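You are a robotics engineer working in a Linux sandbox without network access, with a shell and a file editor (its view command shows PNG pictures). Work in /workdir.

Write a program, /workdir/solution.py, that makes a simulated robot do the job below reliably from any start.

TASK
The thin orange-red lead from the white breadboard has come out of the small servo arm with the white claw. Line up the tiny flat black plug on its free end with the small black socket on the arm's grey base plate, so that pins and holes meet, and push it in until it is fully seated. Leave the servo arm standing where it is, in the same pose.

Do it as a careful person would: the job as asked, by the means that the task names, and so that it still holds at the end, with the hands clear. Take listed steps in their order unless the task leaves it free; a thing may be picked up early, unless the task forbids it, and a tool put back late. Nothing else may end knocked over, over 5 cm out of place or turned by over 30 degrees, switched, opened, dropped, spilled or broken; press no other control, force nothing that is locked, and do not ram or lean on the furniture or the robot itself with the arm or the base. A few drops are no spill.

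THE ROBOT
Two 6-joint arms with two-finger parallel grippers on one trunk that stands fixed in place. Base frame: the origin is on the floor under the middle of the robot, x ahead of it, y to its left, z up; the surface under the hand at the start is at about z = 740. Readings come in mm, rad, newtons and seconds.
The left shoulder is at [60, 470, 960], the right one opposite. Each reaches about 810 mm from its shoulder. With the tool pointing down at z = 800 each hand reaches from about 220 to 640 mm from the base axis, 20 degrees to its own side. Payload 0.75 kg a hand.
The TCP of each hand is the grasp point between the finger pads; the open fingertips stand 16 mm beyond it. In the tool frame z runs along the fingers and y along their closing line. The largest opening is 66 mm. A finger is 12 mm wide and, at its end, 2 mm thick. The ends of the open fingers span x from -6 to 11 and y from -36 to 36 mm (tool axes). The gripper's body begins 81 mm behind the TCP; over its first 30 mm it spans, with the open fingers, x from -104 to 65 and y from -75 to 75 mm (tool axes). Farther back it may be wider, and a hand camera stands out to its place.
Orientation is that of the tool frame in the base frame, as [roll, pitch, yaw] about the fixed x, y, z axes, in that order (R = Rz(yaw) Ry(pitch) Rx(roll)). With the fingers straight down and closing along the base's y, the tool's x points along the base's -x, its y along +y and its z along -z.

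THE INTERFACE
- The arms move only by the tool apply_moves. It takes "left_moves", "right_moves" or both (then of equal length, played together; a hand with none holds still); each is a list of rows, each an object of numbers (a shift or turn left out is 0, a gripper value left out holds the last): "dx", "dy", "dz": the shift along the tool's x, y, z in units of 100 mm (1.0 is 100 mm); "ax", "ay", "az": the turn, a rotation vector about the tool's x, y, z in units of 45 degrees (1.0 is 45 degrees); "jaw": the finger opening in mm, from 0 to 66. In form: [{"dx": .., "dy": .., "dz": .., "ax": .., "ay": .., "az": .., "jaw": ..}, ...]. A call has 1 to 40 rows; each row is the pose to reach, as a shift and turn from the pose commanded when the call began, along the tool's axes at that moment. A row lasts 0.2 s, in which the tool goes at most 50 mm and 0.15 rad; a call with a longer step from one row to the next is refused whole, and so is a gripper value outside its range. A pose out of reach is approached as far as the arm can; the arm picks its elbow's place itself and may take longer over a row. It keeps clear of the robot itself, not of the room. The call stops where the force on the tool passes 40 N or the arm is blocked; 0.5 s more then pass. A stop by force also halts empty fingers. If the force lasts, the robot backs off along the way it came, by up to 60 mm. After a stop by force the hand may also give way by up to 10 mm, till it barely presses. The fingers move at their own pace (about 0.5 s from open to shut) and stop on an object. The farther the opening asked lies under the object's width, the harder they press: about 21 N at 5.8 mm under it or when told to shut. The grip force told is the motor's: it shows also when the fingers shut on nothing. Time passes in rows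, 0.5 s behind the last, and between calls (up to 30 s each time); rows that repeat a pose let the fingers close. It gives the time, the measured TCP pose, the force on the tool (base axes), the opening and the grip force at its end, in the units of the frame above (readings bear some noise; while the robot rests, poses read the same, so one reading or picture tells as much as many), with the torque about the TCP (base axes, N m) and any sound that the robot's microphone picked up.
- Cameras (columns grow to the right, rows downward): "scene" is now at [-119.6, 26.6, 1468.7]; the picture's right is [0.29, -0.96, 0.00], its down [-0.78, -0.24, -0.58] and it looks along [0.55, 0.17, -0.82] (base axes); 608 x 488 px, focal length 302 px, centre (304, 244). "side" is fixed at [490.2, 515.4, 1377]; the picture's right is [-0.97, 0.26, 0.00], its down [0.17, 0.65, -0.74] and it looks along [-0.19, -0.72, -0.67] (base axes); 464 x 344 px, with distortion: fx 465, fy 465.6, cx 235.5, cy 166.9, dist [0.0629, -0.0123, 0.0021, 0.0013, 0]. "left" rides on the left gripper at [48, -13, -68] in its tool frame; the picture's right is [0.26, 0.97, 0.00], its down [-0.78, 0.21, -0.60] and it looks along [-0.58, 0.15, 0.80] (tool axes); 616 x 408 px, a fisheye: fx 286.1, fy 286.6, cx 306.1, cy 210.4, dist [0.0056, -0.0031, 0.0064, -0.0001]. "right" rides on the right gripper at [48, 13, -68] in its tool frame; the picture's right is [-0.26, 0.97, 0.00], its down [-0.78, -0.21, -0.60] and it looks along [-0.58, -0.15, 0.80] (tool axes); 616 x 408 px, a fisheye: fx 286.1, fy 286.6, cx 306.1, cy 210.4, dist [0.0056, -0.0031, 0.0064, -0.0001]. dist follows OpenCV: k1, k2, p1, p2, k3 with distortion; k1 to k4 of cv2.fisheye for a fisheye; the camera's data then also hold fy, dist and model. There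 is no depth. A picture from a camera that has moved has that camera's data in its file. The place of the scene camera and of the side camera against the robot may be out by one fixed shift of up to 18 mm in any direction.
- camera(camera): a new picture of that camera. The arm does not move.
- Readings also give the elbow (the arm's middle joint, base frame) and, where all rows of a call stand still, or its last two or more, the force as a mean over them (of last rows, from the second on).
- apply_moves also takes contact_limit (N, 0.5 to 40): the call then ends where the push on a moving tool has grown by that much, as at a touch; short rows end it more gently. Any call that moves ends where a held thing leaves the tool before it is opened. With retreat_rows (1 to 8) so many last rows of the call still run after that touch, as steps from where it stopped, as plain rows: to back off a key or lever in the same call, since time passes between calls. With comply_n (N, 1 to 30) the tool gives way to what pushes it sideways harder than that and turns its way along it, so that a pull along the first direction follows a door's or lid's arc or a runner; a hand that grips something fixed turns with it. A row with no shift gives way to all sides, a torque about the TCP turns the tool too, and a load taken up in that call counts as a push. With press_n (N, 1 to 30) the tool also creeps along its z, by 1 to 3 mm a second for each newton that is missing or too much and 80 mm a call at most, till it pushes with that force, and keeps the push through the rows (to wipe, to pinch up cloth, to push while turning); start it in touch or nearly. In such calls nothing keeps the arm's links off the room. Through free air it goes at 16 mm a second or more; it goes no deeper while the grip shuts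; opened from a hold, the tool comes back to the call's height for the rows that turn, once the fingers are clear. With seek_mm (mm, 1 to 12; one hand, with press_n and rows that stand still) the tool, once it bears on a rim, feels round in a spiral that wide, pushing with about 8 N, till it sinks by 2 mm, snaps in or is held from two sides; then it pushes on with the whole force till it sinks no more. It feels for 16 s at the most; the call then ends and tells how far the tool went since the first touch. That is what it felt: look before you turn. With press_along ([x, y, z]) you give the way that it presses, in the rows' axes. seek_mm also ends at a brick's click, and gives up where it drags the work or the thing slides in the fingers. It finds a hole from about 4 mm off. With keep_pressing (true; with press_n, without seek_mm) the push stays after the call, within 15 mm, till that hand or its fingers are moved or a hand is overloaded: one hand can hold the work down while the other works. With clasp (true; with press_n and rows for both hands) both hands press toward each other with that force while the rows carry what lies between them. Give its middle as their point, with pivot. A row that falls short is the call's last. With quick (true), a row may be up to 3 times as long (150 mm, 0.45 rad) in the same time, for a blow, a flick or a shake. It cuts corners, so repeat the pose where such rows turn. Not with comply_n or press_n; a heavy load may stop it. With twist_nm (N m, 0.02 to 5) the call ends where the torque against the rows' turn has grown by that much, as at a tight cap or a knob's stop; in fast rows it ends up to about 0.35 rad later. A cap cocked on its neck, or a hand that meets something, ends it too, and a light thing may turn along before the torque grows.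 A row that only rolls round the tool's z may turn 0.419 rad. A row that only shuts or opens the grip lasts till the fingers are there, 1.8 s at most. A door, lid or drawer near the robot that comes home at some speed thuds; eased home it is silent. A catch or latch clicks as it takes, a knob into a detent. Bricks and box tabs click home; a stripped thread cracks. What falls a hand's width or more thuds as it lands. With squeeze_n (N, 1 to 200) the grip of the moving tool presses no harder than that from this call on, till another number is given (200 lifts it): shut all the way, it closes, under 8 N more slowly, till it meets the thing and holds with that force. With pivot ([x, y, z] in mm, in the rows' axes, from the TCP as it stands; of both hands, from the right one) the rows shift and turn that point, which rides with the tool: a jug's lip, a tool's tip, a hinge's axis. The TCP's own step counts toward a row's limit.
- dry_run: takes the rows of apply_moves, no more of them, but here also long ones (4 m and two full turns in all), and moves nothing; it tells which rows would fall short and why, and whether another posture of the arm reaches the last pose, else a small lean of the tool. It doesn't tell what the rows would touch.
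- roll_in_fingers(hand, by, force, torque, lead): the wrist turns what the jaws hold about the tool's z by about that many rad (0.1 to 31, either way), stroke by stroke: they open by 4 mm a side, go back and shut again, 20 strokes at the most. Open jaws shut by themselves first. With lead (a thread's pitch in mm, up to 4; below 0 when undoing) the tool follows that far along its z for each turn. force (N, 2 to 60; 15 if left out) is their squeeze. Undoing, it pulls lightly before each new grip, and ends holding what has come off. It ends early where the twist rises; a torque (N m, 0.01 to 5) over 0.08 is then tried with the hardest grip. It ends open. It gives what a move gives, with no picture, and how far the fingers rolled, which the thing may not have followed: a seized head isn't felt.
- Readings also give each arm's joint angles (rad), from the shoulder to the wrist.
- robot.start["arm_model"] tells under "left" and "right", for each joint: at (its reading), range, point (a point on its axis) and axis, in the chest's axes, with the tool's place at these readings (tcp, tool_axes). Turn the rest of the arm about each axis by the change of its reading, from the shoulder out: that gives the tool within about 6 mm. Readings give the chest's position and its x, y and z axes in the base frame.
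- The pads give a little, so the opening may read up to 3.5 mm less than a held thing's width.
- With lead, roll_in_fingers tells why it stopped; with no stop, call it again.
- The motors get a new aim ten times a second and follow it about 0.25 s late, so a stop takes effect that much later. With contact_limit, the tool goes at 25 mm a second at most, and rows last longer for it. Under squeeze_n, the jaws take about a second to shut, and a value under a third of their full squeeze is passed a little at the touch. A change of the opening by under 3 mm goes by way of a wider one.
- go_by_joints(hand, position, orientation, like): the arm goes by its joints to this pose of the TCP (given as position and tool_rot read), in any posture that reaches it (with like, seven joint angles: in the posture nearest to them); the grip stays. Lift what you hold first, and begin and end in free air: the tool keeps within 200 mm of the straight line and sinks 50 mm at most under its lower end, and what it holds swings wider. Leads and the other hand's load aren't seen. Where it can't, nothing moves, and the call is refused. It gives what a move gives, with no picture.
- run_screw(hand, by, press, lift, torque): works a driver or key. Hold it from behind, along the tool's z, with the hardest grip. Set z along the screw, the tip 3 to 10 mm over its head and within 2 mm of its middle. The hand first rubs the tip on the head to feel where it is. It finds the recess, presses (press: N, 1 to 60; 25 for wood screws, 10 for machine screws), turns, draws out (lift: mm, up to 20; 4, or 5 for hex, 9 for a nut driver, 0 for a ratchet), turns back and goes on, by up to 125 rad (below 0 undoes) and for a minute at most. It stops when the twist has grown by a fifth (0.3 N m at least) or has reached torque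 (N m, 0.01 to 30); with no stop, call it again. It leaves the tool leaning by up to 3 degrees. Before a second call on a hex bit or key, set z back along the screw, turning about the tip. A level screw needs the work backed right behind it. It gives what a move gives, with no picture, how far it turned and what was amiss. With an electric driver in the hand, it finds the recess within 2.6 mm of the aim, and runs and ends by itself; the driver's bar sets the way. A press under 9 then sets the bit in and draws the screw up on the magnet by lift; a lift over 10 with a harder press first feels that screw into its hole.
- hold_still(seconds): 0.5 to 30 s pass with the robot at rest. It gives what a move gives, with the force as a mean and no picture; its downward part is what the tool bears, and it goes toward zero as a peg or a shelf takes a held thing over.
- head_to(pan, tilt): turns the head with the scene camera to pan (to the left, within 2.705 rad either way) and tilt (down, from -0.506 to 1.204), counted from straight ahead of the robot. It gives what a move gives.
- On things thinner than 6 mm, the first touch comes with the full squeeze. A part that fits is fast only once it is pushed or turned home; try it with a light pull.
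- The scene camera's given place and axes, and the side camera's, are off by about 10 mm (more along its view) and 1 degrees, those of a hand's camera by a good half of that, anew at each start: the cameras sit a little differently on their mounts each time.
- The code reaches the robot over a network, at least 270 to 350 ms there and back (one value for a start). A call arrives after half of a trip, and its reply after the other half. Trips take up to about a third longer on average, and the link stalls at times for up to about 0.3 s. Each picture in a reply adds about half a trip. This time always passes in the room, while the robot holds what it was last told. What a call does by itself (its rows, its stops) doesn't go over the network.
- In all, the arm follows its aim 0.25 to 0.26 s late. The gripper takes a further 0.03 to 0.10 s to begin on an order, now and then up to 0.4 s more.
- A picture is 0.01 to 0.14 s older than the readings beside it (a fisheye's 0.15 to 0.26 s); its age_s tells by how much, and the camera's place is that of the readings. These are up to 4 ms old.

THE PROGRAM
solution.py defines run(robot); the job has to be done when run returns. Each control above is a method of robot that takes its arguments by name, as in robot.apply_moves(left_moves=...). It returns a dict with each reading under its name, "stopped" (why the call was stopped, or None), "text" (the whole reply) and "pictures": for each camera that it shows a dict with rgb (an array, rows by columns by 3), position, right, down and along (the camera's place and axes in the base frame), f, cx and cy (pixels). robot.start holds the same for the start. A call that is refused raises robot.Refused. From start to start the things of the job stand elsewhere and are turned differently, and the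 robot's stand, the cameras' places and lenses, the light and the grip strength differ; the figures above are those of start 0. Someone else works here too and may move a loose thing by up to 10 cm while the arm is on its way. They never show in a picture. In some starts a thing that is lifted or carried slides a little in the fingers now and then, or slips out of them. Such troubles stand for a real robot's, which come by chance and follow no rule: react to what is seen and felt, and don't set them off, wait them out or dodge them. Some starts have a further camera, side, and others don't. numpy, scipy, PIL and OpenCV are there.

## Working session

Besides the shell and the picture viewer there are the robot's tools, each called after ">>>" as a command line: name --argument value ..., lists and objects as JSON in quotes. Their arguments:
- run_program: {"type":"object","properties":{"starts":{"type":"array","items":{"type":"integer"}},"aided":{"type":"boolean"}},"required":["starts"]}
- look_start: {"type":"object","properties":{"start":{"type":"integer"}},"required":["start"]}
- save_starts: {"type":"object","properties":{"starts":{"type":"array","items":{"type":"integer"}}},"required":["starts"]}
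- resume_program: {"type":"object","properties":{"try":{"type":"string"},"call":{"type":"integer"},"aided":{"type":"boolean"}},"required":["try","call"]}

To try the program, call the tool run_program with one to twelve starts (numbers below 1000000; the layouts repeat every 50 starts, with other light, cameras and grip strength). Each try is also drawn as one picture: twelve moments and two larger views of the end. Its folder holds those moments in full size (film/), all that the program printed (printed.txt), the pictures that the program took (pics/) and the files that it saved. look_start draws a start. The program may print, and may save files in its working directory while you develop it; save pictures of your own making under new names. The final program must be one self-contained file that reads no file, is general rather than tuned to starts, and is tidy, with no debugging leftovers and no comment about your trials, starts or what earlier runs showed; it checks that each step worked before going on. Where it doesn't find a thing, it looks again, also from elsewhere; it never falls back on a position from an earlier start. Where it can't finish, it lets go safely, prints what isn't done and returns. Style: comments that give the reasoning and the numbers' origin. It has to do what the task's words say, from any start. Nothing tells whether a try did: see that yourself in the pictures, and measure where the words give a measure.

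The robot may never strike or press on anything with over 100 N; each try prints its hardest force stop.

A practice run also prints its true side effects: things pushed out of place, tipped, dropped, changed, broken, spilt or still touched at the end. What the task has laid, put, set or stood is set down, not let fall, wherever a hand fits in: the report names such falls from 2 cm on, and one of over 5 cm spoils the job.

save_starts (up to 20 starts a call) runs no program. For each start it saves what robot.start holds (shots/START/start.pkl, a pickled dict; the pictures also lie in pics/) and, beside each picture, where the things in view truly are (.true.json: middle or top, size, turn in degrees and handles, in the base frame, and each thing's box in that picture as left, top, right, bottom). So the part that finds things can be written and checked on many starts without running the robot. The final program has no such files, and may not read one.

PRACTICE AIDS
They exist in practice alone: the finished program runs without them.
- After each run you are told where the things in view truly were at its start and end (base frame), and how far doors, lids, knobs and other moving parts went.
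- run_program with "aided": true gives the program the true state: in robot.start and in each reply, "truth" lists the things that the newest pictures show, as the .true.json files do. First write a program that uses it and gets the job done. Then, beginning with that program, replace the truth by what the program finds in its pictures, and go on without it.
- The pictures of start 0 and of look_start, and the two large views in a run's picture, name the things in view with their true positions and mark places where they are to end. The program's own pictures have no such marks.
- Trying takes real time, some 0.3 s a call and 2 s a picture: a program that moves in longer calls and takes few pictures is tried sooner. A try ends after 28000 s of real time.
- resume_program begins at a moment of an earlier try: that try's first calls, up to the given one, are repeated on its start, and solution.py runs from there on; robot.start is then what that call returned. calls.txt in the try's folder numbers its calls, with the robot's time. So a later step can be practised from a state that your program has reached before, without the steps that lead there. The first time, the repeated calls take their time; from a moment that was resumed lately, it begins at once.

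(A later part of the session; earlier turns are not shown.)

View /tmp/m.png

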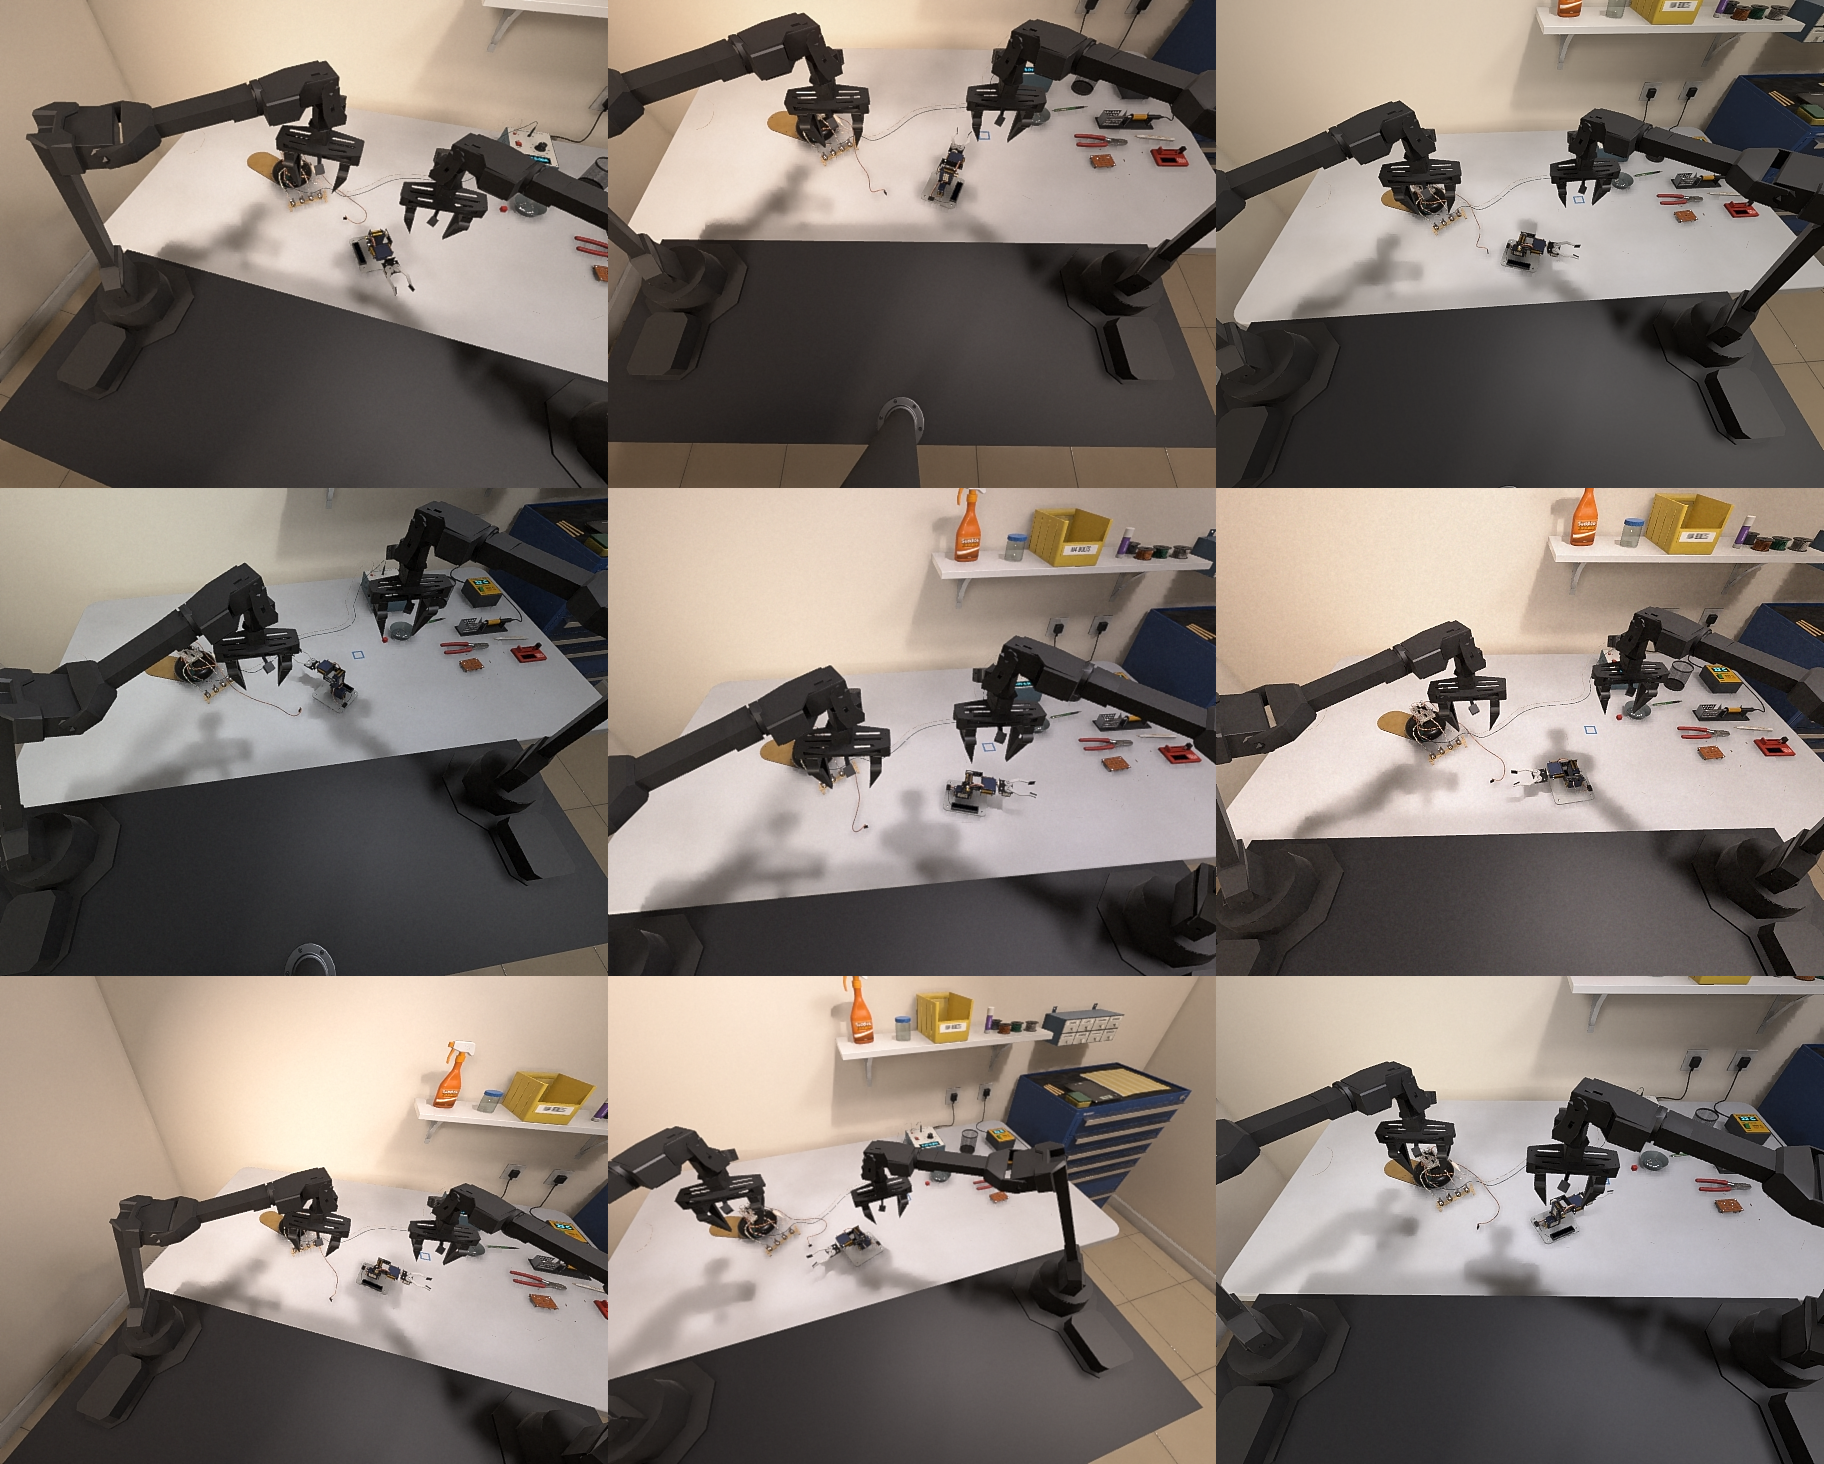

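View /tmp/a.png

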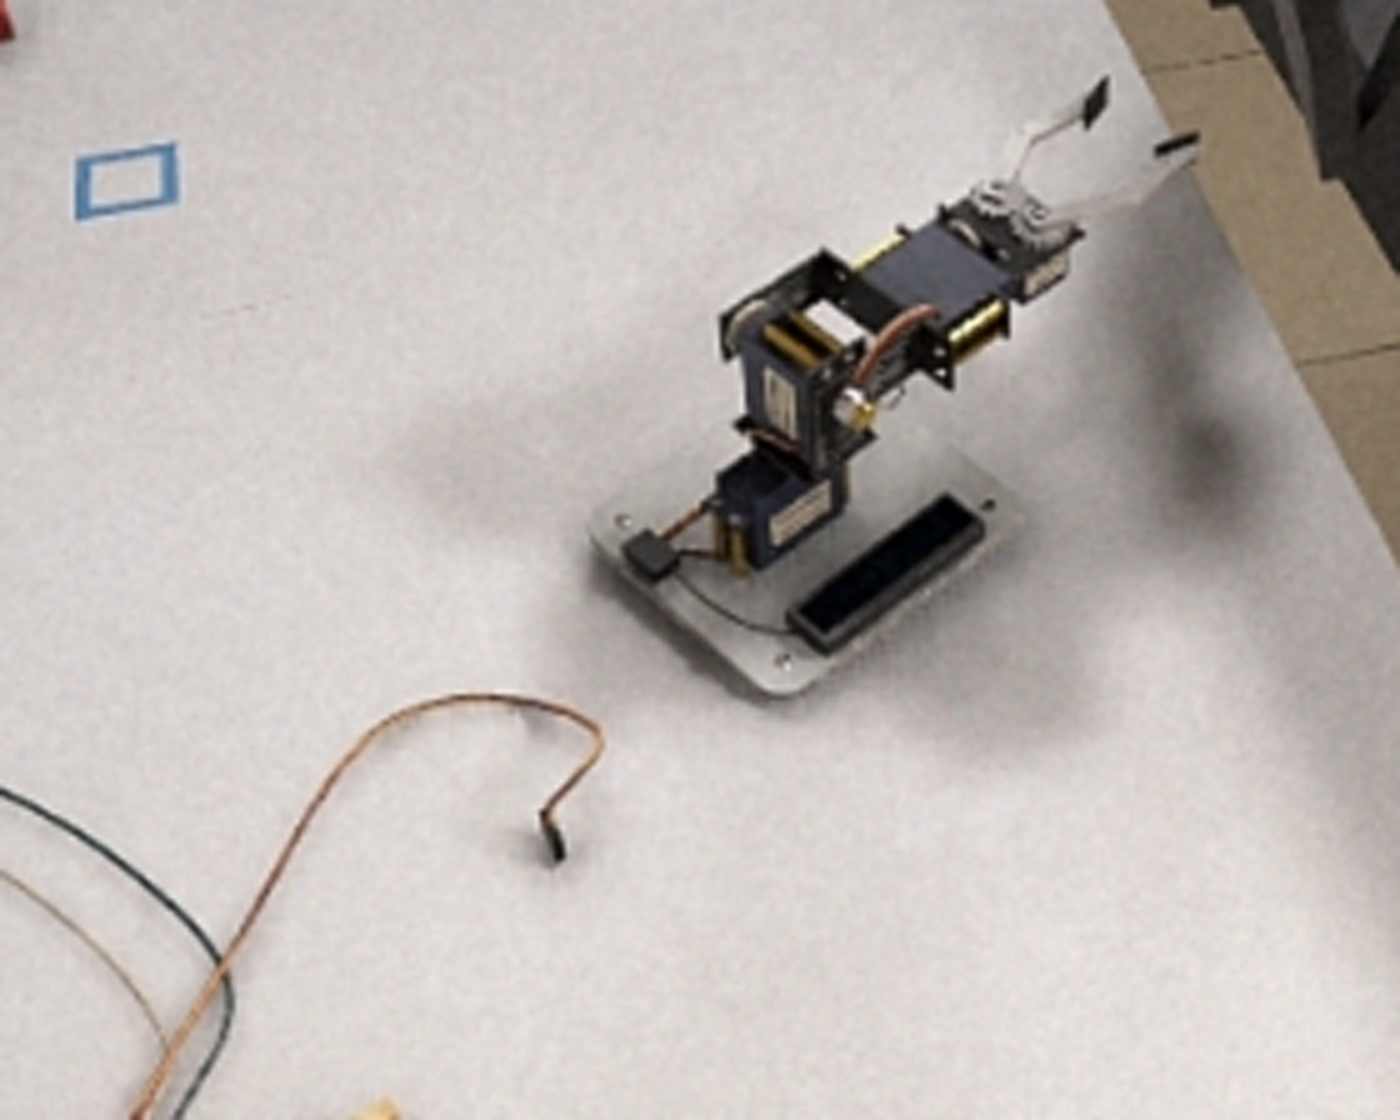

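```bash
cd /workdir && mkdir -p dev && cat > dev/base0.py <<'E'
import numpy as np, cv2, pickle, time, os
from scipy.spatial.transform import Rotation as Rot
np.set_printoptions(precision=2, suppress=True, linewidth=160)
def Rz(a): return Rot.from_euler('z',a).as_matrix()
def down(yaw, lean=0.0):
    # tool z down; tool -x (the way the camera looks) along yaw; lean>0 tips the fingers toward yaw
    return Rz(yaw)@np.diag([-1.,1,-1])@Rot.from_euler('y',-lean).as_matrix()
class Bot:
    def __init__(s,robot):
        s.r=robot; s.last=robot.start; s.log=[]; s.truth={}
        s.cmd={h:s.pose(h) for h in('left','right')}
        s.note(robot.start)
    def note(s,o):
        for t in o.get('truth',[]) if isinstance(o.get('truth',[]),list) else o['truth'].get('things',[]): s.truth[t['name']]=t
        if 'left_position' in o: s.last=o
        return o
    def pose(s,h): return np.array(s.last[h+'_position'],float),Rot.from_euler('xyz',s.last[h+'_tool_rot']).as_matrix()
    def go(s,h,p=None,R=None,jaw=None,step=40,hold=0,**kw):
        p0,R0=s.cmd[h]; p=p0 if p is None else np.array(p,float); R=R0 if R is None else R
        d=R0.T@(p-p0); w=Rot.from_matrix(R0.T@R).as_rotvec()
        n=max(1,int(np.ceil(max(np.linalg.norm(d)/step,np.linalg.norm(w)/0.13))))
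        rows=[]
        for i in list(range(1,n+1))+[n]*hold:
            a=d*i/n/100;b=w*i/n/(np.pi/4)
            row=dict(dx=a[0],dy=a[1],dz=a[2],ax=b[0],ay=b[1],az=b[2])
            if jaw is not None: row['jaw']=jaw
            rows.append({k:float(v) for k,v in row.items()})
        o=s.note(s.r.apply_moves(**{h+'_moves':rows},**kw)); s.cmd[h]=(p,R)
        pm,Rm=s.pose(h)
        print(h,'go',p,'err',pm-p,np.degrees(Rot.from_matrix(Rm@R.T).as_rotvec()),'F',o[h+'_ft_force'],'w',o[h+'_gripper_width'],o[h+'_grasp_force'],'q',o[h+'_joint angles'],o['stopped'],'t',o['t'],list(o.get('pictures',{})))
        return o
    def pic(s,c,tag=''):
        o=s.note(s.r.camera(camera=c)); p=o['pictures'][c]
        s.log.append(dict(cam=c,tag=tag,pic=p,state={k:v for k,v in s.last.items() if k not in('pictures','arm_model')},truth=dict(s.truth)))
        return p
    def save(s): pickle.dump(s.log,open('log.pkl','wb'))
E
cat > dev/e1.py <<'E'
def run(robot):
    b=Bot(robot)
    print(os.getcwd(), robot.start['truth'])
    rig=b.truth['servo claw rig']; plug=b.truth['servo lead rig plug']
    c=np.array(rig['centre']);c[2]=740; a=np.radians(rig['yaw']); R=Rz(a)
    b.go('right',[300,-400,1000])
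    b.go('left',c+R@[-90,0,200],down(a))
    o=robot.camera(camera='left'); print(o.keys(), o['text'])
    b.pic('left')
    for x,y,z,l,dy in [(-90,-20,110,0,0),(-80,-20,70,0.2,0),(-80,-20,45,0.4,0),(-70,-20,40,0.6,0),(-70,-20,40,0.6,-0.5),(-90,-20,60,0.4,0)]:
        b.go('left',c+R@[x,y,z],down(a+dy,l)); b.pic('left')
    b.go('left',c+R@[-90,0,150],down(a))
    p=np.array(plug['centre']);pa=np.radians(plug['yaw'])
    b.go('left',p+[0,0,120],down(pa)); b.pic('left')
    for dy in (0,0.8,1.57,-0.8,-1.57,-2.5):
        b.go('left',p+[0,0,70],down(pa+dy))
        b.go('left',p+[0,0,28],down(pa+dy)); b.pic('left')
        b.go('left',p+[0,0,70],down(pa+dy))
    for j in (40,20,10,3,0):
        b.go('left',jaw=j,hold=3); b.pic('left')
    b.pic('side');b.pic('scene')
    print(b.last['text'])
    b.save()
E
cat dev/base0.py dev/e1.py > solution.py
```

```text
(no output)
```

>>> run_program --starts '[1]' --aided true

```text
start 1: the program ran to its end; ended at 64 s after 55 calls; force stops 0; side effects: none; picture: runs/002_start1/film.png
truly, at the start (base frame, mm): servo lead rig plug middle [390.0, 66.0, 746.0], turned -50.0 degrees; servo claw rig middle [406.0, -114.0, 765.0], turned -22.0 degrees; claw boom middle [446.0, -140.0, 826.0], turned to -0.0 degrees (shut -25.0, open 50.0); claw turntable middle [405.0, -117.0, 815.0], turned to -0.0 degrees (shut -75.0, open 75.0); claw wrist middle [497.0, -157.0, 815.0], turned to 0.0 degrees (shut -75.0, open 75.0); claw finger middle [528.0, -183.0, 828.0], turned to 17.5 degrees (shut 0.0, open 35.0); claw thumb middle [542.0, -147.0, 828.0], turned to 17.5 degrees (shut 0.0, open 35.0); pan knob middle [524.0, 269.0, 769.0], turned to 0.0 degrees (shut -150.0, open 150.0); roll knob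 middle [544.0, 244.0, 769.0], turned to -0.0 degrees (shut -150.0, open 150.0); servo lead middle [572.0, 186.0, 763.0]; knob board middle [572.0, 237.0, 760.0], turned -52.0 degrees; crocodile clip middle [600.0, 312.0, 800.0], turned -142.0 degrees; claw wire middle [616.0, 294.0, 798.0]; roll wire middle [603.0, 316.0, 793.0]; pan wire middle [605.0, 315.0, 794.0]; crocodile clip middle [659.0, 238.0, 793.0], turned -142.0 degrees
truly, at the end (base frame, mm): servo lead rig plug middle [390.0, 66.0, 746.0], turned -50.0 degrees; servo claw rig middle [406.0, -114.0, 765.0], turned -22.0 degrees; servo lead middle [572.0, 186.0, 763.0]; knob board middle [572.0, 237.0, 760.0], turned -52.0 degrees; claw turntable middle [405.0, -117.0, 815.0], turned to -0.0 degrees (shut -75.0, open 75.0); claw boom middle [446.0, -140.0, 826.0], turned to -0.0 degrees (shut -25.0, open 50.0); claw wrist middle [497.0, -157.0, 815.0], turned to 0.0 degrees (shut -75.0, open 75.0); claw thumb middle [542.0, -147.0, 828.0], turned to 17.5 degrees (shut 0.0, open 35.0); claw finger middle [528.0, -183.0, 828.0], turned to 17.5 degrees (shut 0.0, open 35.0); weight disc middle [649.0, 313.0, 768.0], turned -102.0 degrees; breadboard middle [684.0, 321.0, 806.0], turned -142.0 degrees; stripboard middle [525.0, -645.0, 748.0], turned -84.0 degrees; fibreboard base plate middle [682.0, 401.0, 742.0], turned -113.0 degrees
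truly, parts that move: claw boom turns from -25 (shut) to 50 (open) degrees: -0 at the start, -0 to -0 on the way, -0 at the end; claw turntable turns from -75 (shut) to 75 (open) degrees: -0 at the start, -0 to -0 on the way, -0 at the end; claw wrist turns from -75 (shut) to 75 (open) degrees: 0 at the start, 0 to 0 on the way, 0 at the end; claw finger turns from 0 (shut) to 35 (open) degrees: 17.5 at the start, 17.5 to 17.5 on the way, 17.5 at the end; claw thumb turns from 0 (shut) to 35 (open) degrees: 17.5 at the start, 17.5 to 17.5 on the way, 17.5 at the end; pan knob turns from -150 (shut) to 150 (open) degrees: 0 at the start, 0 to 0 on the way, 0 at the end; roll knob turns from -150 (shut) to 150 (open) degrees: -0 at the start, -0 to -0 on the way, -0 at the end; claw knob turns from -150 (shut) to 150 (open) degrees: 0 at the start, 0 to 0 on the way, 0 at the end
ne t 43.8 []
left go [390.  66. 774.] err [-8.  43.1 23.9] [-0.53 -0.32  4.02] F [3.2, -3.4, 5.4] w 66.0 0.1 q [0.843, 0.656, 0.0, 1.492, 0.0, 0.983, -1.531] None t 45.0 []
left go [390.  66. 816.] err [-14.6  50.6  -0.5] [1.43 1.29 3.96] F [-4.0, 2.6, -8.1] w 66.0 0.1 q [0.841, 0.621, 0.0, 1.489, 0.0, 1.065, -1.532] None t 46.7 []
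left go [390.  66. 816.] err [-13.8  50.1   3. ] [1.44 1.24 4.46] F [-2.1, 2.3, -7.0] w 66.0 0.1 q [0.841, 0.616, 0.0, 1.484, 0.0, 1.073, -2.454] None t 49.1 []
left go [390.  66. 774.] err [-7.7 43.  22.3] [-0.11 -0.09  4.13] F [0.2, -2.1, 4.6] w 66.0 0.1 q [0.841, 0.663, 0.0, 1.484, 0.0, 0.99, -2.459] None t 50.3 []
left go [390.  66. 816.] err [-12.7  50.4   0.3] [1.59 1.38 4.11] F [-3.9, 2.4, -8.6] w 66.0 0.0 q [0.84, 0.627, 0.0, 1.478, 0.0, 1.075, -2.461] None t 52.0 []
left go [390.  66. 816.] err [-12.   49.6   2.3] [1.37 1.13 4.23] F [4.8, -7.5, -6.6] w 40.0 0.1 q [0.84, 0.621, 0.0, 1.478, 0.002, 1.073, -2.463] None t 53.8 []
left go [390.  66. 816.] err [-11.5  49.7   3.1] [1.36 1.08 4.12] F [5.6, -5.0, -5.3] w 20.1 0.0 q [0.84, 0.62, 0.0, 1.477, -0.002, 1.073, -2.463] None t 56.1 []
left go [390.  66. 816.] err [-11.4  49.7   3.7] [1.24 1.1  4.12] F [-0.6, 0.1, -6.4] w 9.9 0.1 q [0.84, 0.62, 0.0, 1.477, 0.0, 1.075, -2.463] None t 58.3 []
left go [390.  66. 816.] err [-11.1  49.7   4.4] [1.22 0.98 4.  ] F [6.8, -6.0, -4.5] w 1.9 0.0 q [0.84, 0.618, 0.0, 1.477, -0.002, 1.075, -2.463] None t 60.4 []
left go [390.  66. 816.] err [-11.   49.2   4.9] [1.09 0.9  4.12] F [1.6, -3.3, -5.5] w 0.0 23.2 q [0.838, 0.618, 0.0, 1.475, 0.0, 1.073, -2.463] None t 62.5 []
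t: 62.5
left_position: [379.0, 115.2, 820.9]
left_tool_rot: [-3.126, 0.019, -0.159]
left_ft_force: [1.6, -3.3, -5.5]
left_mean force: [3.19, -4.17, -4.96]
left_wrist_torque: [-0.08, -0.19, -0.02]
left_gripper_width: 0.0
left_grasp_force: 23.2
left_joint angles: [0.838, 0.618, 0.0, 1.475, 0.0, 1.073, -2.463]
left_elbow: [209.0, 304.8, 1170.0]
right_position: [298.5, -401.1, 1000.5]
right_tool_rot: [3.14, -0.007, 3.141]
right_ft_force: [2.5, 1.1, -1.5]
right_mean force: [2.32, -0.15, -0.81]
right_wrist_torque: [0.0, -0.01, 0.02]
right_gripper_width: 66.0
right_grasp_force: 0.0
right_joint angles: [0.279, -0.34, 0.0, 2.121, 0.003, 1.368, 0.276]
right_elbow: [18.0, -482.0, 1263.2]
left joints allow a turn about the tool's z of: [0.524, -5.411]
chest position: [-0.1, -0.1, 960.1]
chest axes: [[1.0, 0.0, 0.0], [0.0, 1.0, 0.0], [0.0, 0.0, 1.0]]
head pan, tilt: [0.017, 1.133]
```

```bash
cd /workdir; ls -R runs/002_start1 | head -70; cut -c1-400 runs/002_start1/printed.txt | head -80; head -c 1500 runs/002_start1/calls.txt
```

```text
runs/002_start1:
calls.txt
film
film.png
log.pkl
pics
printed.txt
solution.py

runs/002_start1/film:
00_0s.png
01_6s.png
02_11s.png
03_23s.png
04_28s.png
05_34s.png
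06_40s.png
07_45s.png
08_51s.png
09_62s.png
10_64s.png
11_64s.png

runs/002_start1/pics:
000_left.json
000_left.png
000_right.json
000_right.png
000_scene.json
000_scene.png
000_side.json
000_side.png
003_left.json
003_left.png
004_left.json
004_left.png
007_left.json
007_left.png
009_left.json
009_left.png
011_left.json
011_left.png
013_left.json
013_left.png
016_left.json
016_left.png
018_left.json
018_left.png
022_left.json
022_left.png
025_left.json
025_left.png
030_left.json
030_left.png
035_left.json
035_left.png
041_left.json
041_left.png
045_left.json
045_left.png
050_left.json
050_left.png
054_left.json
054_left.png
057_left.json
057_left.png
059_left.json
059_left.png
061_left.json
061_left.png
/workdir/runs/002_start1 [{'name': 'servo lead rig plug', 'centre': [390.0, 66.0, 746.0], 'size': [3.0, 12.0, 12.0], 'yaw': -50.0, 'tilt': 0, 'foot_top_z': [740.0, 752.0]}, {'name': 'servo claw rig', 'centre': [406.0, -114.0, 765.0], 'size': [120.0, 110.0, 49.0], 'yaw': -22.0, 'tilt': 0, 'foot_top_z': [740.0, 789.0]}, {'name': 'claw boom', 'centre': [446.0, -140.0, 826.0], 'moves': 'turns', 'axis'
right go [ 300. -400. 1000.] err [2.1 2.  0. ] [0.46 0.   0.11] F [13.3, 4.6, 1.0] w 66.0 0.0 q [0.288, -0.325, 0.0, 2.108, 0.002, 1.365, 0.284] None t 1.9 []
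left go [322.55 -80.29 940.  ] err [ 1.75 42.09 19.3 ] [-0.29 -0.2   4.49] F [-5.9, 11.9, -0.9] w 66.0 0.1 q [1.091, 1.007, 0.0, 0.262, 0.0, 1.868, 0.785] None t 3.9 []
dict_keys(['stopped', 'text', 'taken', 'truth', 'pictures']) taken
left go [315.06 -98.83 850.  ] err [ 1.84 40.43 23.8 ] [-0.14 -0.13  3.98] F [3.6, -4.9, 4.8] w 66.0 0.1 q [1.119, 1.019, 0.0, 0.527, 0.0, 1.592, 0.805] None t 6.2 []
left go [ 324.33 -102.58  810.  ] err [ 1.47 44.88 -2.  ] [1.99 0.92 4.38] F [12.8, -30.4, -3.8] w 66.0 0.2 q [1.154, 0.97, 0.0, 0.855, -0.155, 1.225, 0.89] None t 7.9 []
left go [ 324.33 -102.58  785.  ] err [ 2.07 47.08 -2.9 ] [2.23 0.89 4.41] F [9.3, -25.2, -6.6] w 66.0 0.1 q [1.204, 0.913, 0.0, 1.098, -0.38, 0.949, 1.086] None t 9.5 []
left go [ 333.6  -106.32  780.  ] err [ 2.   46.52 -1.3 ] [1.76 0.7  4.57] F [7.8, -22.1, -7.4] w 66.0 0.1 q [1.243, 0.897, 0.0, 1.215, -0.679, 0.803, 1.356] None t 11.2 []
left go [ 333.6  -106.32  780.  ] err [-0.3  46.52 -0.7 ] [1.82 0.35 4.37] F [7.6, -20.1, -7.4] w 66.0 0.0 q [1.161, 0.792, 0.0, 1.428, -0.499, 0.431, 0.75] None t 13.3 []
left go [315.06 -98.83 800.  ] err [ 4.04 44.43 18.2 ] [ 0.47 -0.35  3.93] F [-7.3, 22.3, 1.2] w 66.0 0.1 q [1.22, 0.817, 0.0, 1.164, -0.396, 0.948, 1.101] None t 15.6 []
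left go [322.55 -80.29 890.  ] err [ 0.55 40.59 16.4 ] [ 0.11 -0.65  4.09] F [-16.8, 28.8, -4.3] w 66.0 0.0 q [1.098, 0.908, 0.0, 0.637, -0.01, 1.595, 0.784] None t 17.7 []
left go [390.  66. 866.] err [-15.4  44.1   3.9] [1.17 0.93 4.19] F [14.3, -15.7, -1.2] w 66.0 0.0 q [0.852, 0.546, 0.0, 1.421, 0.0, 1.201, 0.052] None t 19.6 []
left go [390.  66. 816.] err [-12.9  41.8  24.8] [-0.57 -0.39  4.07] F [3.5, -5.0, 5.1] w 66.0 0.1 q [0.852, 0.576, 0.0, 1.475, 0.0, 1.08, 0.049] None t 21.3 []
left go [390.  66. 774.] err [-9.6 43.4 25. ] [-0.57 -0.39  4.07] F [3.6, -4.7, 4.9] w 66.0 0.1 q [0.845, 0.649, 0.0, 1.499, 0.002, 0.981, 0.042] None t 22.5 []
left go [390.  66. 816.] err [-15.6  51.2   1.5] [1.34 1.25 4.13] F [-3.5, 3.3, -7.5] w 66.0 0.1 q [0.843, 0.614, 0.0, 1.496, 0.0, 1.065, 0.04] None t 24.2 []
left go [390.  66. 816.] err [-13.3  48.5   6.6] [1.17 1.04 3.55] F [-7.2, 6.7, -6.7] w 66.0 0.1 q [0.843, 0.613, 0.0, 1.478, 0.002, 1.079, 0.829] None t 26.4 []
left go [390.  66. 774.] err [-7.8 42.8 25. ] [-0.5  -0.27  3.78] F [3.7, -5.3, 5.4] w 66.0 0.0 q [0.841, 0.654, 0.0, 1.491, 0.003, 0.986, 0.833] None t 27.6 []
left go [390.  66. 816.] err [-14.   50.4   0. ] [1.34 1.27 3.94] F [-3.1, 3.7, -8.1] w 66.0 0.1 q [0.841, 0.621, 0.0, 1.487, 0.003, 1.066, 0.834] None t 29.3 []
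left go [390.  66. 816.] err [-13.   50.    2.1] [1.51 1.2  4.03] F [5.6, -5.5, -6.5] w 66.0 0.0 q [0.841, 0.62, 0.0, 1.482, 0.0, 1.073, 1.607] None t 31.3 []
left go [390.  66. 774.] err [-8.8 44.1 23.7] [-0.53 -0.32  4.14] F [4.0, -4.7, 5.2] w 66.0 0.0 q [0.841, 0.653, 0.0, 1.501, 0.002, 0.977, 1.609] None t 32.5 []
left go [390.  66. 816.] err [-13.2  49.5   0.2] [1.39 1.25 4.25] F [-4.1, 3.1, -8.0] w 66.0 0.0 q [0.841, 0.625, 0.0, 1.48, 0.002, 1.072, 1.609] None t 34.2 []
left go [390.  66. 816.] err [-11.8  47.9   4.9] [0.97 0.83 4.54] F [13.8, -14.4, -2.9] w 66.0 0.0 q [0.841, 0.616, 0.0, 1.478, 0.0, 1.07, -0.752] None t 38.9 []
left go [390.  66. 774.] err [-8.1 43.9 23.7] [-0.61 -0.57  4.48] F [4.5, -4.5, 3.7] w 66.0 0.1 q [0.841, 0.653, 0.0, 1.499, -0.002, 0.974, -0.754] None t 40.1 []
left go [390.  66. 816.] err [-14.8  51.5   1. ] [1.39 1.04 4.43] F [-2.1, 3.9, -7.2] w 66.0 0.0 q [0.841, 0.614, 0.0, 1.496, -0.002, 1.061, -0.754] None t 41.8 []
left go [390.  66. 816.] err [-13.   49.4   4.8] [1.16 0.9  4.47] F [9.4, -8.8, -4.6] w 66.0 0.0 q [0.841, 0.613, 0.0, 1.484, -0.002, 1.07, -1.522] None t 43.8 []
left go [390.  66. 774.] err [-8.  43.1 23.9] [-0.53 -0.32  4.02] F [3.2, -3.4, 5.4] w 66.0 0.1 q [0.843, 0.656, 0.0, 1.492, 0.0, 0.983, -1.531] None t 45.0 []
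left go [390.  66. 816.] err [-14.6  50.6  -0.5] [1.43 1.29 3.96] F [-4.0, 2.6, -8.1] w 66.0 0.1 q [0.841, 0.621, 0.0, 1.489, 0.0, 1.065, -1.532] None t 46.7 []
left go [390.  66. 816.] err [-13.8  50.1   3. ] [1.44 1.24 4.46] F [-2.1, 2.3, -7.0] w 66.0 0.1 q [0.841, 0.616, 0.0, 1.484, 0.0, 1.073, -2.454] None t 49.1 []
left go [390.  66. 774.] err [-7.7 43.  22.3] [-0.11 -0.09  4.13] F [0.2, -2.1, 4.6] w 66.0 0.1 q [0.841, 0.663, 0.0, 1.484, 0.0, 0.99, -2.459] None t 50.3 []
left go [390.  66. 816.] err [-12.7  50.4   0.3] [1.59 1.38 4.11] F [-3.9, 2.4, -8.6] w 66.0 0.0 q [0.84, 0.627, 0.0, 1.478, 0.0, 1.075, -2.461] None t 52.0 []
left go [390.  66. 816.] err [-12.   49.6   2.3] [1.37 1.13 4.23] F [4.8, -7.5, -6.6] w 40.0 0.1 q [0.84, 0.621, 0.0, 1.478, 0.002, 1.073, -2.463] None t 53.8 []
left go [390.  66. 816.] err [-11.5  49.7   3.1] [1.36 1.08 4.12] F [5.6, -5.0, -5.3] w 20.1 0.0 q [0.84, 0.62, 0.0, 1.477, -0.002, 1.073, -2.463] None t 56.1 []
left go [390.  66. 816.] err [-11.4  49.7   3.7] [1.24 1.1  4.12] F [-0.6, 0.1, -6.4] w 9.9 0.1 q [0.84, 0.62, 0.0, 1.477, 0.0, 1.075, -2.463] None t 58.3 []
left go [390.  66. 816.] err [-11.1  49.7   4.4] [1.22 0.98 4.  ] F [6.8, -6.0, -4.5] w 1.9 0.0 q [0.84, 0.618, 0.0, 1.477, -0.002, 1.075, -2.463] None t 60.4 []
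left go [390.  66. 816.] err [-11.   49.2   4.9] [1.09 0.9  4.12] F [1.6, -3.3, -5.5] w 0.0 23.2 q [0.838, 0.618, 0.0, 1.475, 0.0, 1.073, -2.463] None t 62.5 []
t: 62.5
left_position: [379.0, 115.2, 820.9]
left_tool_rot: [-3.126, 0.019, -0.159]
left_ft_force: [1.6, -3.3, -5.5]
left_mean force: [3.19, -4.17, -4.96]
left_wrist_torque: [-0.08, -0.19, -0.02]
left_gripper_width: 0.0
left_grasp_force: 23.2
left_joint angles: [0.838, 0.618, 0.0, 1.475, 0.0, 1.073, -2.463]
left_elbow: [209.0, 304.8, 1170.0]
right_position: [298.5, -401.1, 1000.5]
right_tool_rot: [3.14, -0.007, 3.141]
right_ft_force: [2.5, 1.1, -1.5]
right_mean force: [2.32, -0.15, -0.81]
right_wrist_torque: [0.0, -0.01, 0.02]
right_gripper_width: 66.0
right_grasp_force: 0.0
right_joint angles: [0.279, -0.34, 0.0, 2.121, 0.003, 1.368, 0.276]
right_elbow: [18.0, -482.0, 1263.2]
left joints allow a turn about the tool's z of: [0.524, -5.411]
chest position: [-0.1, -0.1, 960.1]
chest axes: [[1.0, 0.0, 0.0], [0.0, 1.0, 0.0], [0.0, 0.0, 1.0]]
head pan, tilt: [0.017, 1.133]
1 1.9 s apply_moves
2 3.9 s apply_moves
3 4.2 s camera
4 4.6 s camera
5 6.2 s apply_moves
6 6.5 s camera
7 7.9 s apply_moves
8 8.2 s camera
9 9.5 s apply_moves
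10 9.8 s camera
11 11.2 s apply_moves
12 11.5 s camera
13 13.3 s apply_moves
14 13.6 s camera
15 15.6 s apply_moves
16 15.9 s camera
17 17.7 s apply_moves
18 19.6 s apply_moves
19 19.9 s camera
20 21.3 s apply_moves
21 22.5 s apply_moves
22 22.8 s camera
23 24.2 s apply_moves
24 26.4 s apply_moves
25 27.6 s apply_moves
26 27.9 s camera
27 29.3 s apply_moves
28 31.3 s apply_moves
29 32.5 s apply_moves
30 32.9 s camera
31 34.2 s apply_moves
32 38.9 s apply_moves
33 40.1 s apply_moves
34 40.4 s camera
35 41.8 s apply_moves
36 43.8 s apply_moves
37 45.0 s apply_moves
38 45.3 s camera
39 46.7 s apply_moves
40 49.1 s apply_moves
41 50.3 s apply_moves
42 50.6 s camera
43 52.0 s apply_moves
44 53.8 s apply_moves
45 54.1 s camera
46 56.1 s apply_moves
47 56.4 s camera
48 58.3 s apply_moves
49 58.6 s camera
50 60.4 s apply_moves
51 60.7 s camera
52 62.5 s apply_moves
53 62.8 s camera
54 63.2 s camera
55 63.7 s camera
```

View /workdir/runs/002_start1/film.png

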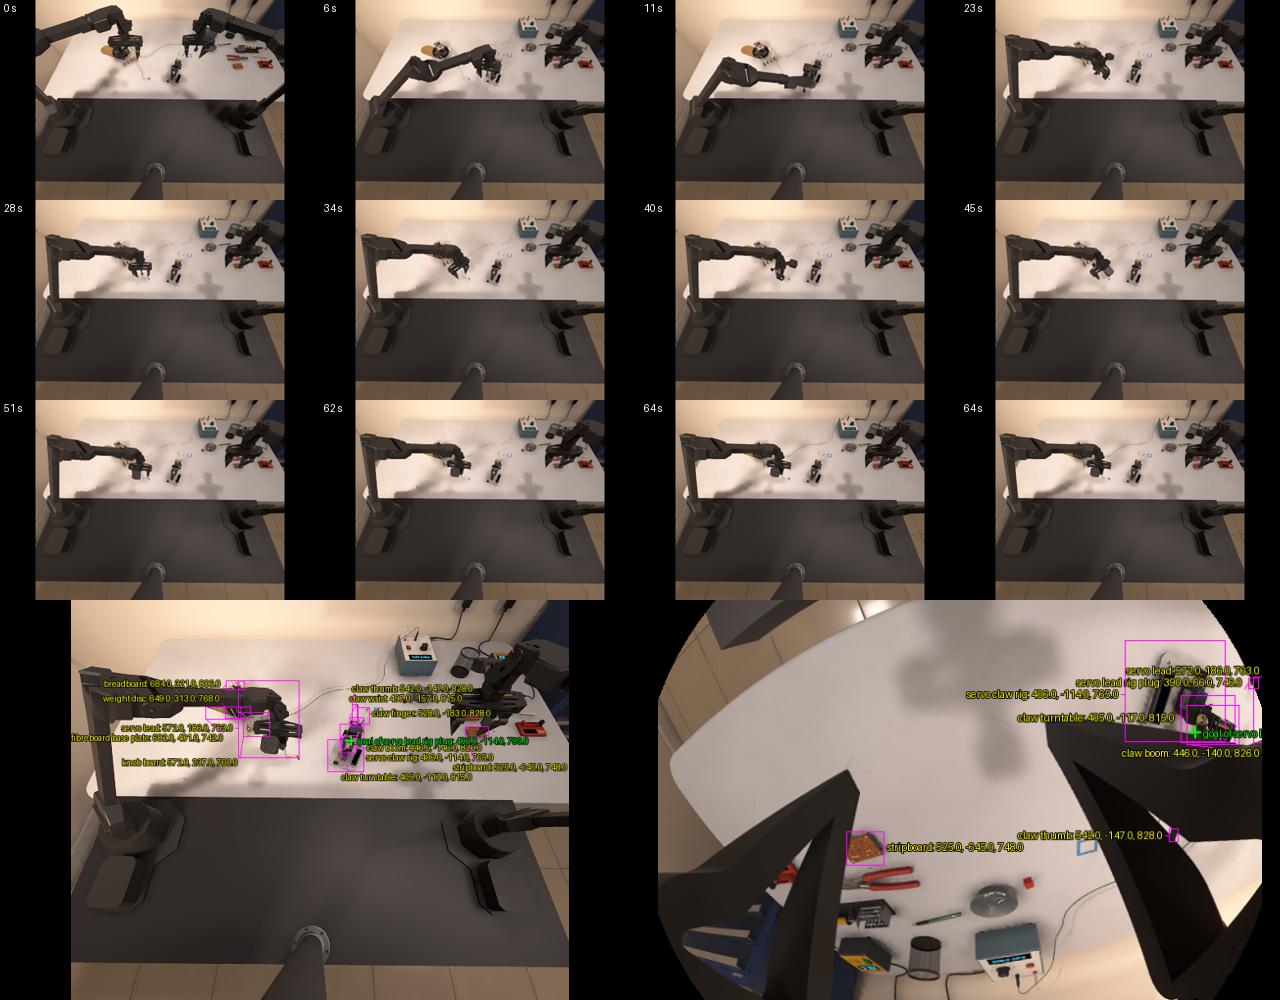

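```bash
cd /workdir && cat > dev/mont.py <<'E'
import sys,cv2,numpy as np,glob
def mont(ims,cols,out='/tmp/m.png',labels=None):
    h=max(i.shape[0] for i in ims);w=max(i.shape[1] for i in ims)
    rows=(len(ims)+cols-1)//cols
    M=np.zeros((rows*h,cols*w,3),np.uint8)
    for k,i in enumerate(ims):
        if i.ndim==2:i=cv2.cvtColor(i,cv2.COLOR_GRAY2BGR)
        M[k//cols*h:k//cols*h+i.shape[0],k%cols*w:k%cols*w+i.shape[1]]=i
        if labels: cv2.putText(M,str(labels[k]),(k%cols*w+3,k//cols*h+14),0,0.5,(0,255,255),1)
    cv2.imwrite(out,M)
if __name__=='__main__':
    cols=int(sys.argv[1]);a=sys.argv[2:];crop=None
    if a[0].startswith('c:'): crop=[float(x) for x in a[0][2:].split(',')];a=a[1:]
    ims=[cv2.imread(f) for f in a]
    if crop:
        x0,y0,x1,y1=map(int,crop[:4]);ims=[cv2.resize(i[y0:y1,x0:x1],None,fx=crop[4],fy=crop[4],interpolation=cv2.INTER_CUBIC) for i in ims]
        if len(crop)>5: ims=[(255*(i/255.)**crop[5]).astype(np.uint8) for i in ims]
    mont(ims,cols,labels=[f.split('/')[-3][-8:]+' '+f.split('/')[-1][:-4] if f.count('/')>1 else f for f in a])
E
python3 dev/mont.py 3 runs/002_start1/pics/{007,009,011,013,016,022,025,030,035}_left.png
```

```text
(no output)
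```

View /tmp/m.png

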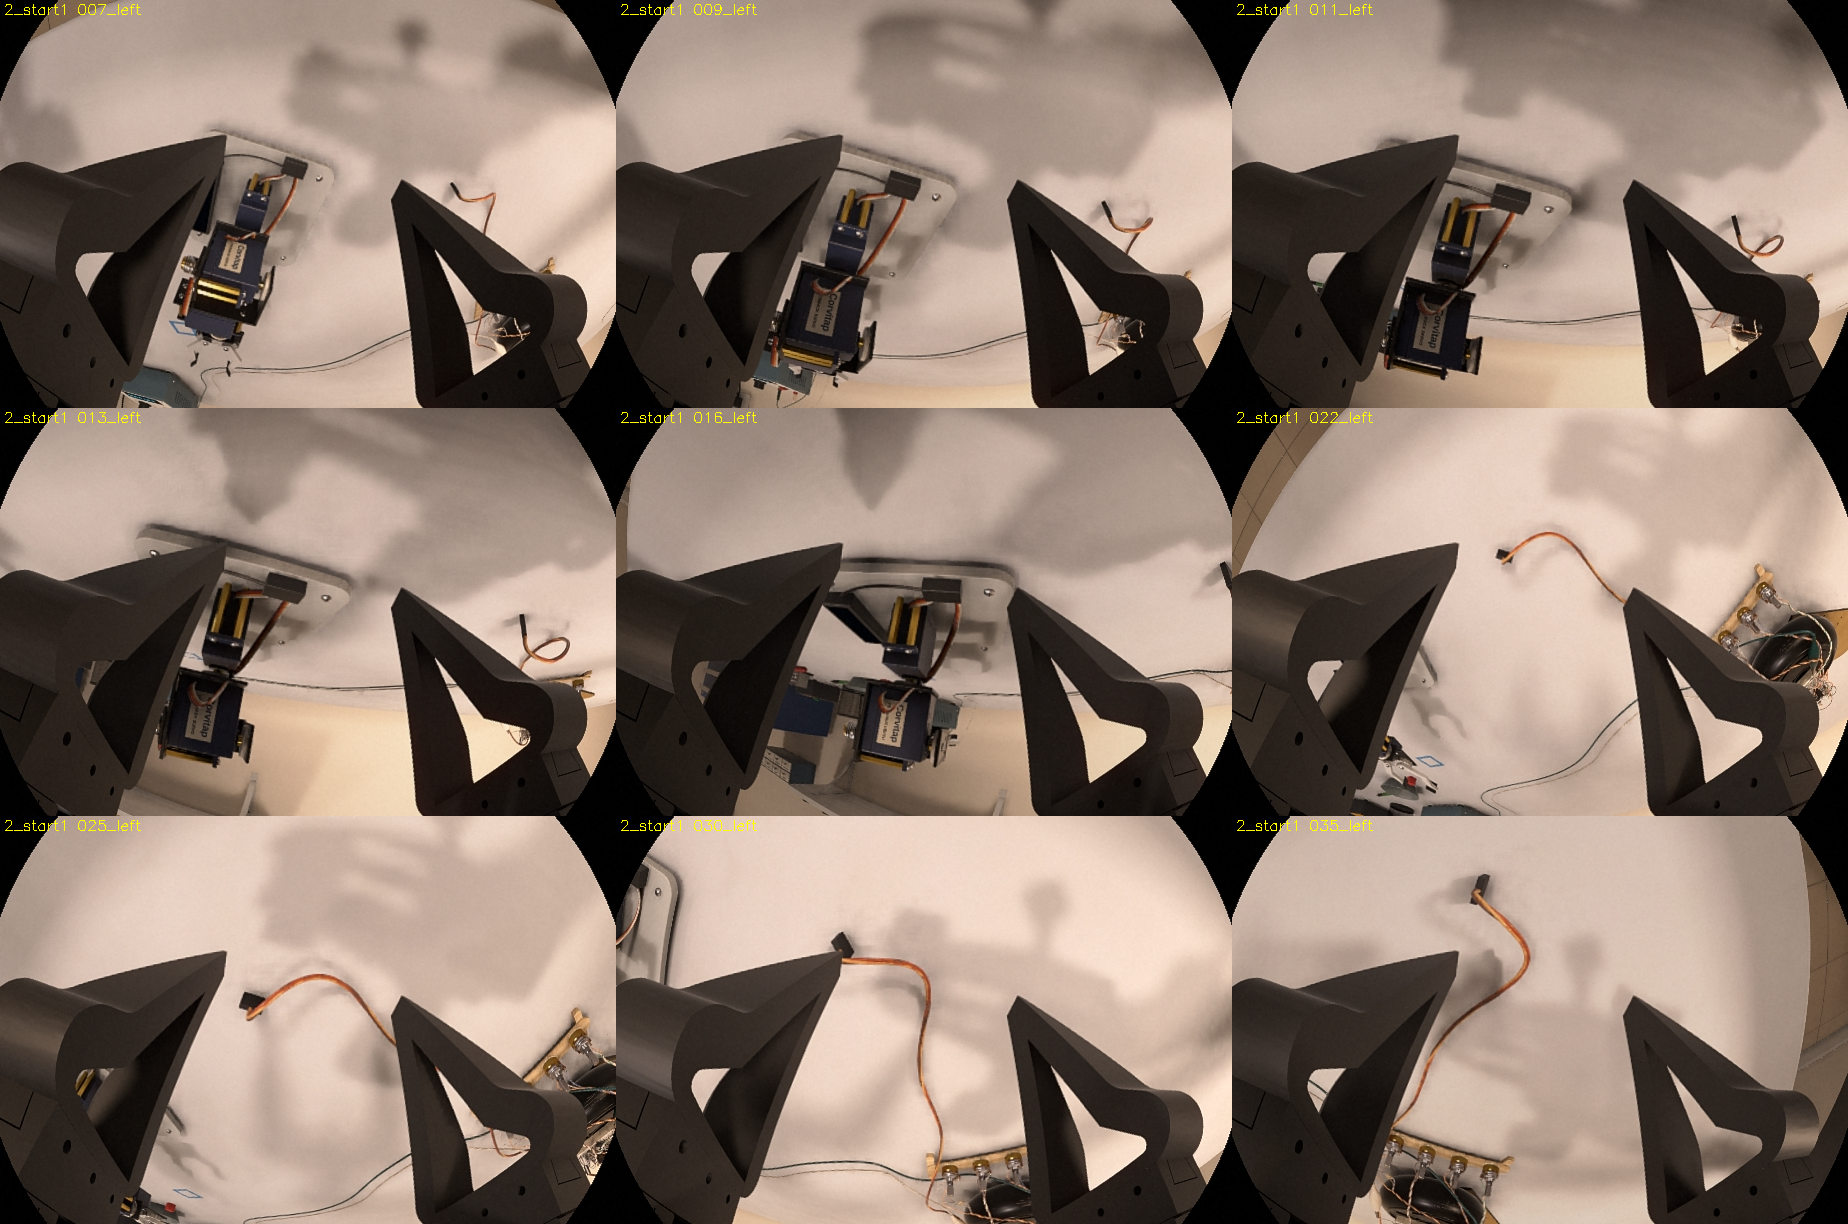

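```bash
cd /workdir && python3 dev/mont.py 2 c:220,120,380,240,5,0.5 runs/002_start1/pics/{009,011,013,016}_left.png; cp /tmp/m.png /tmp/a.png;  python3 dev/mont.py 2 c:190,50,350,220,4,0.5 runs/002_start1/pics/{025,030,035,041}_left.png
```

```text
(no output)
```

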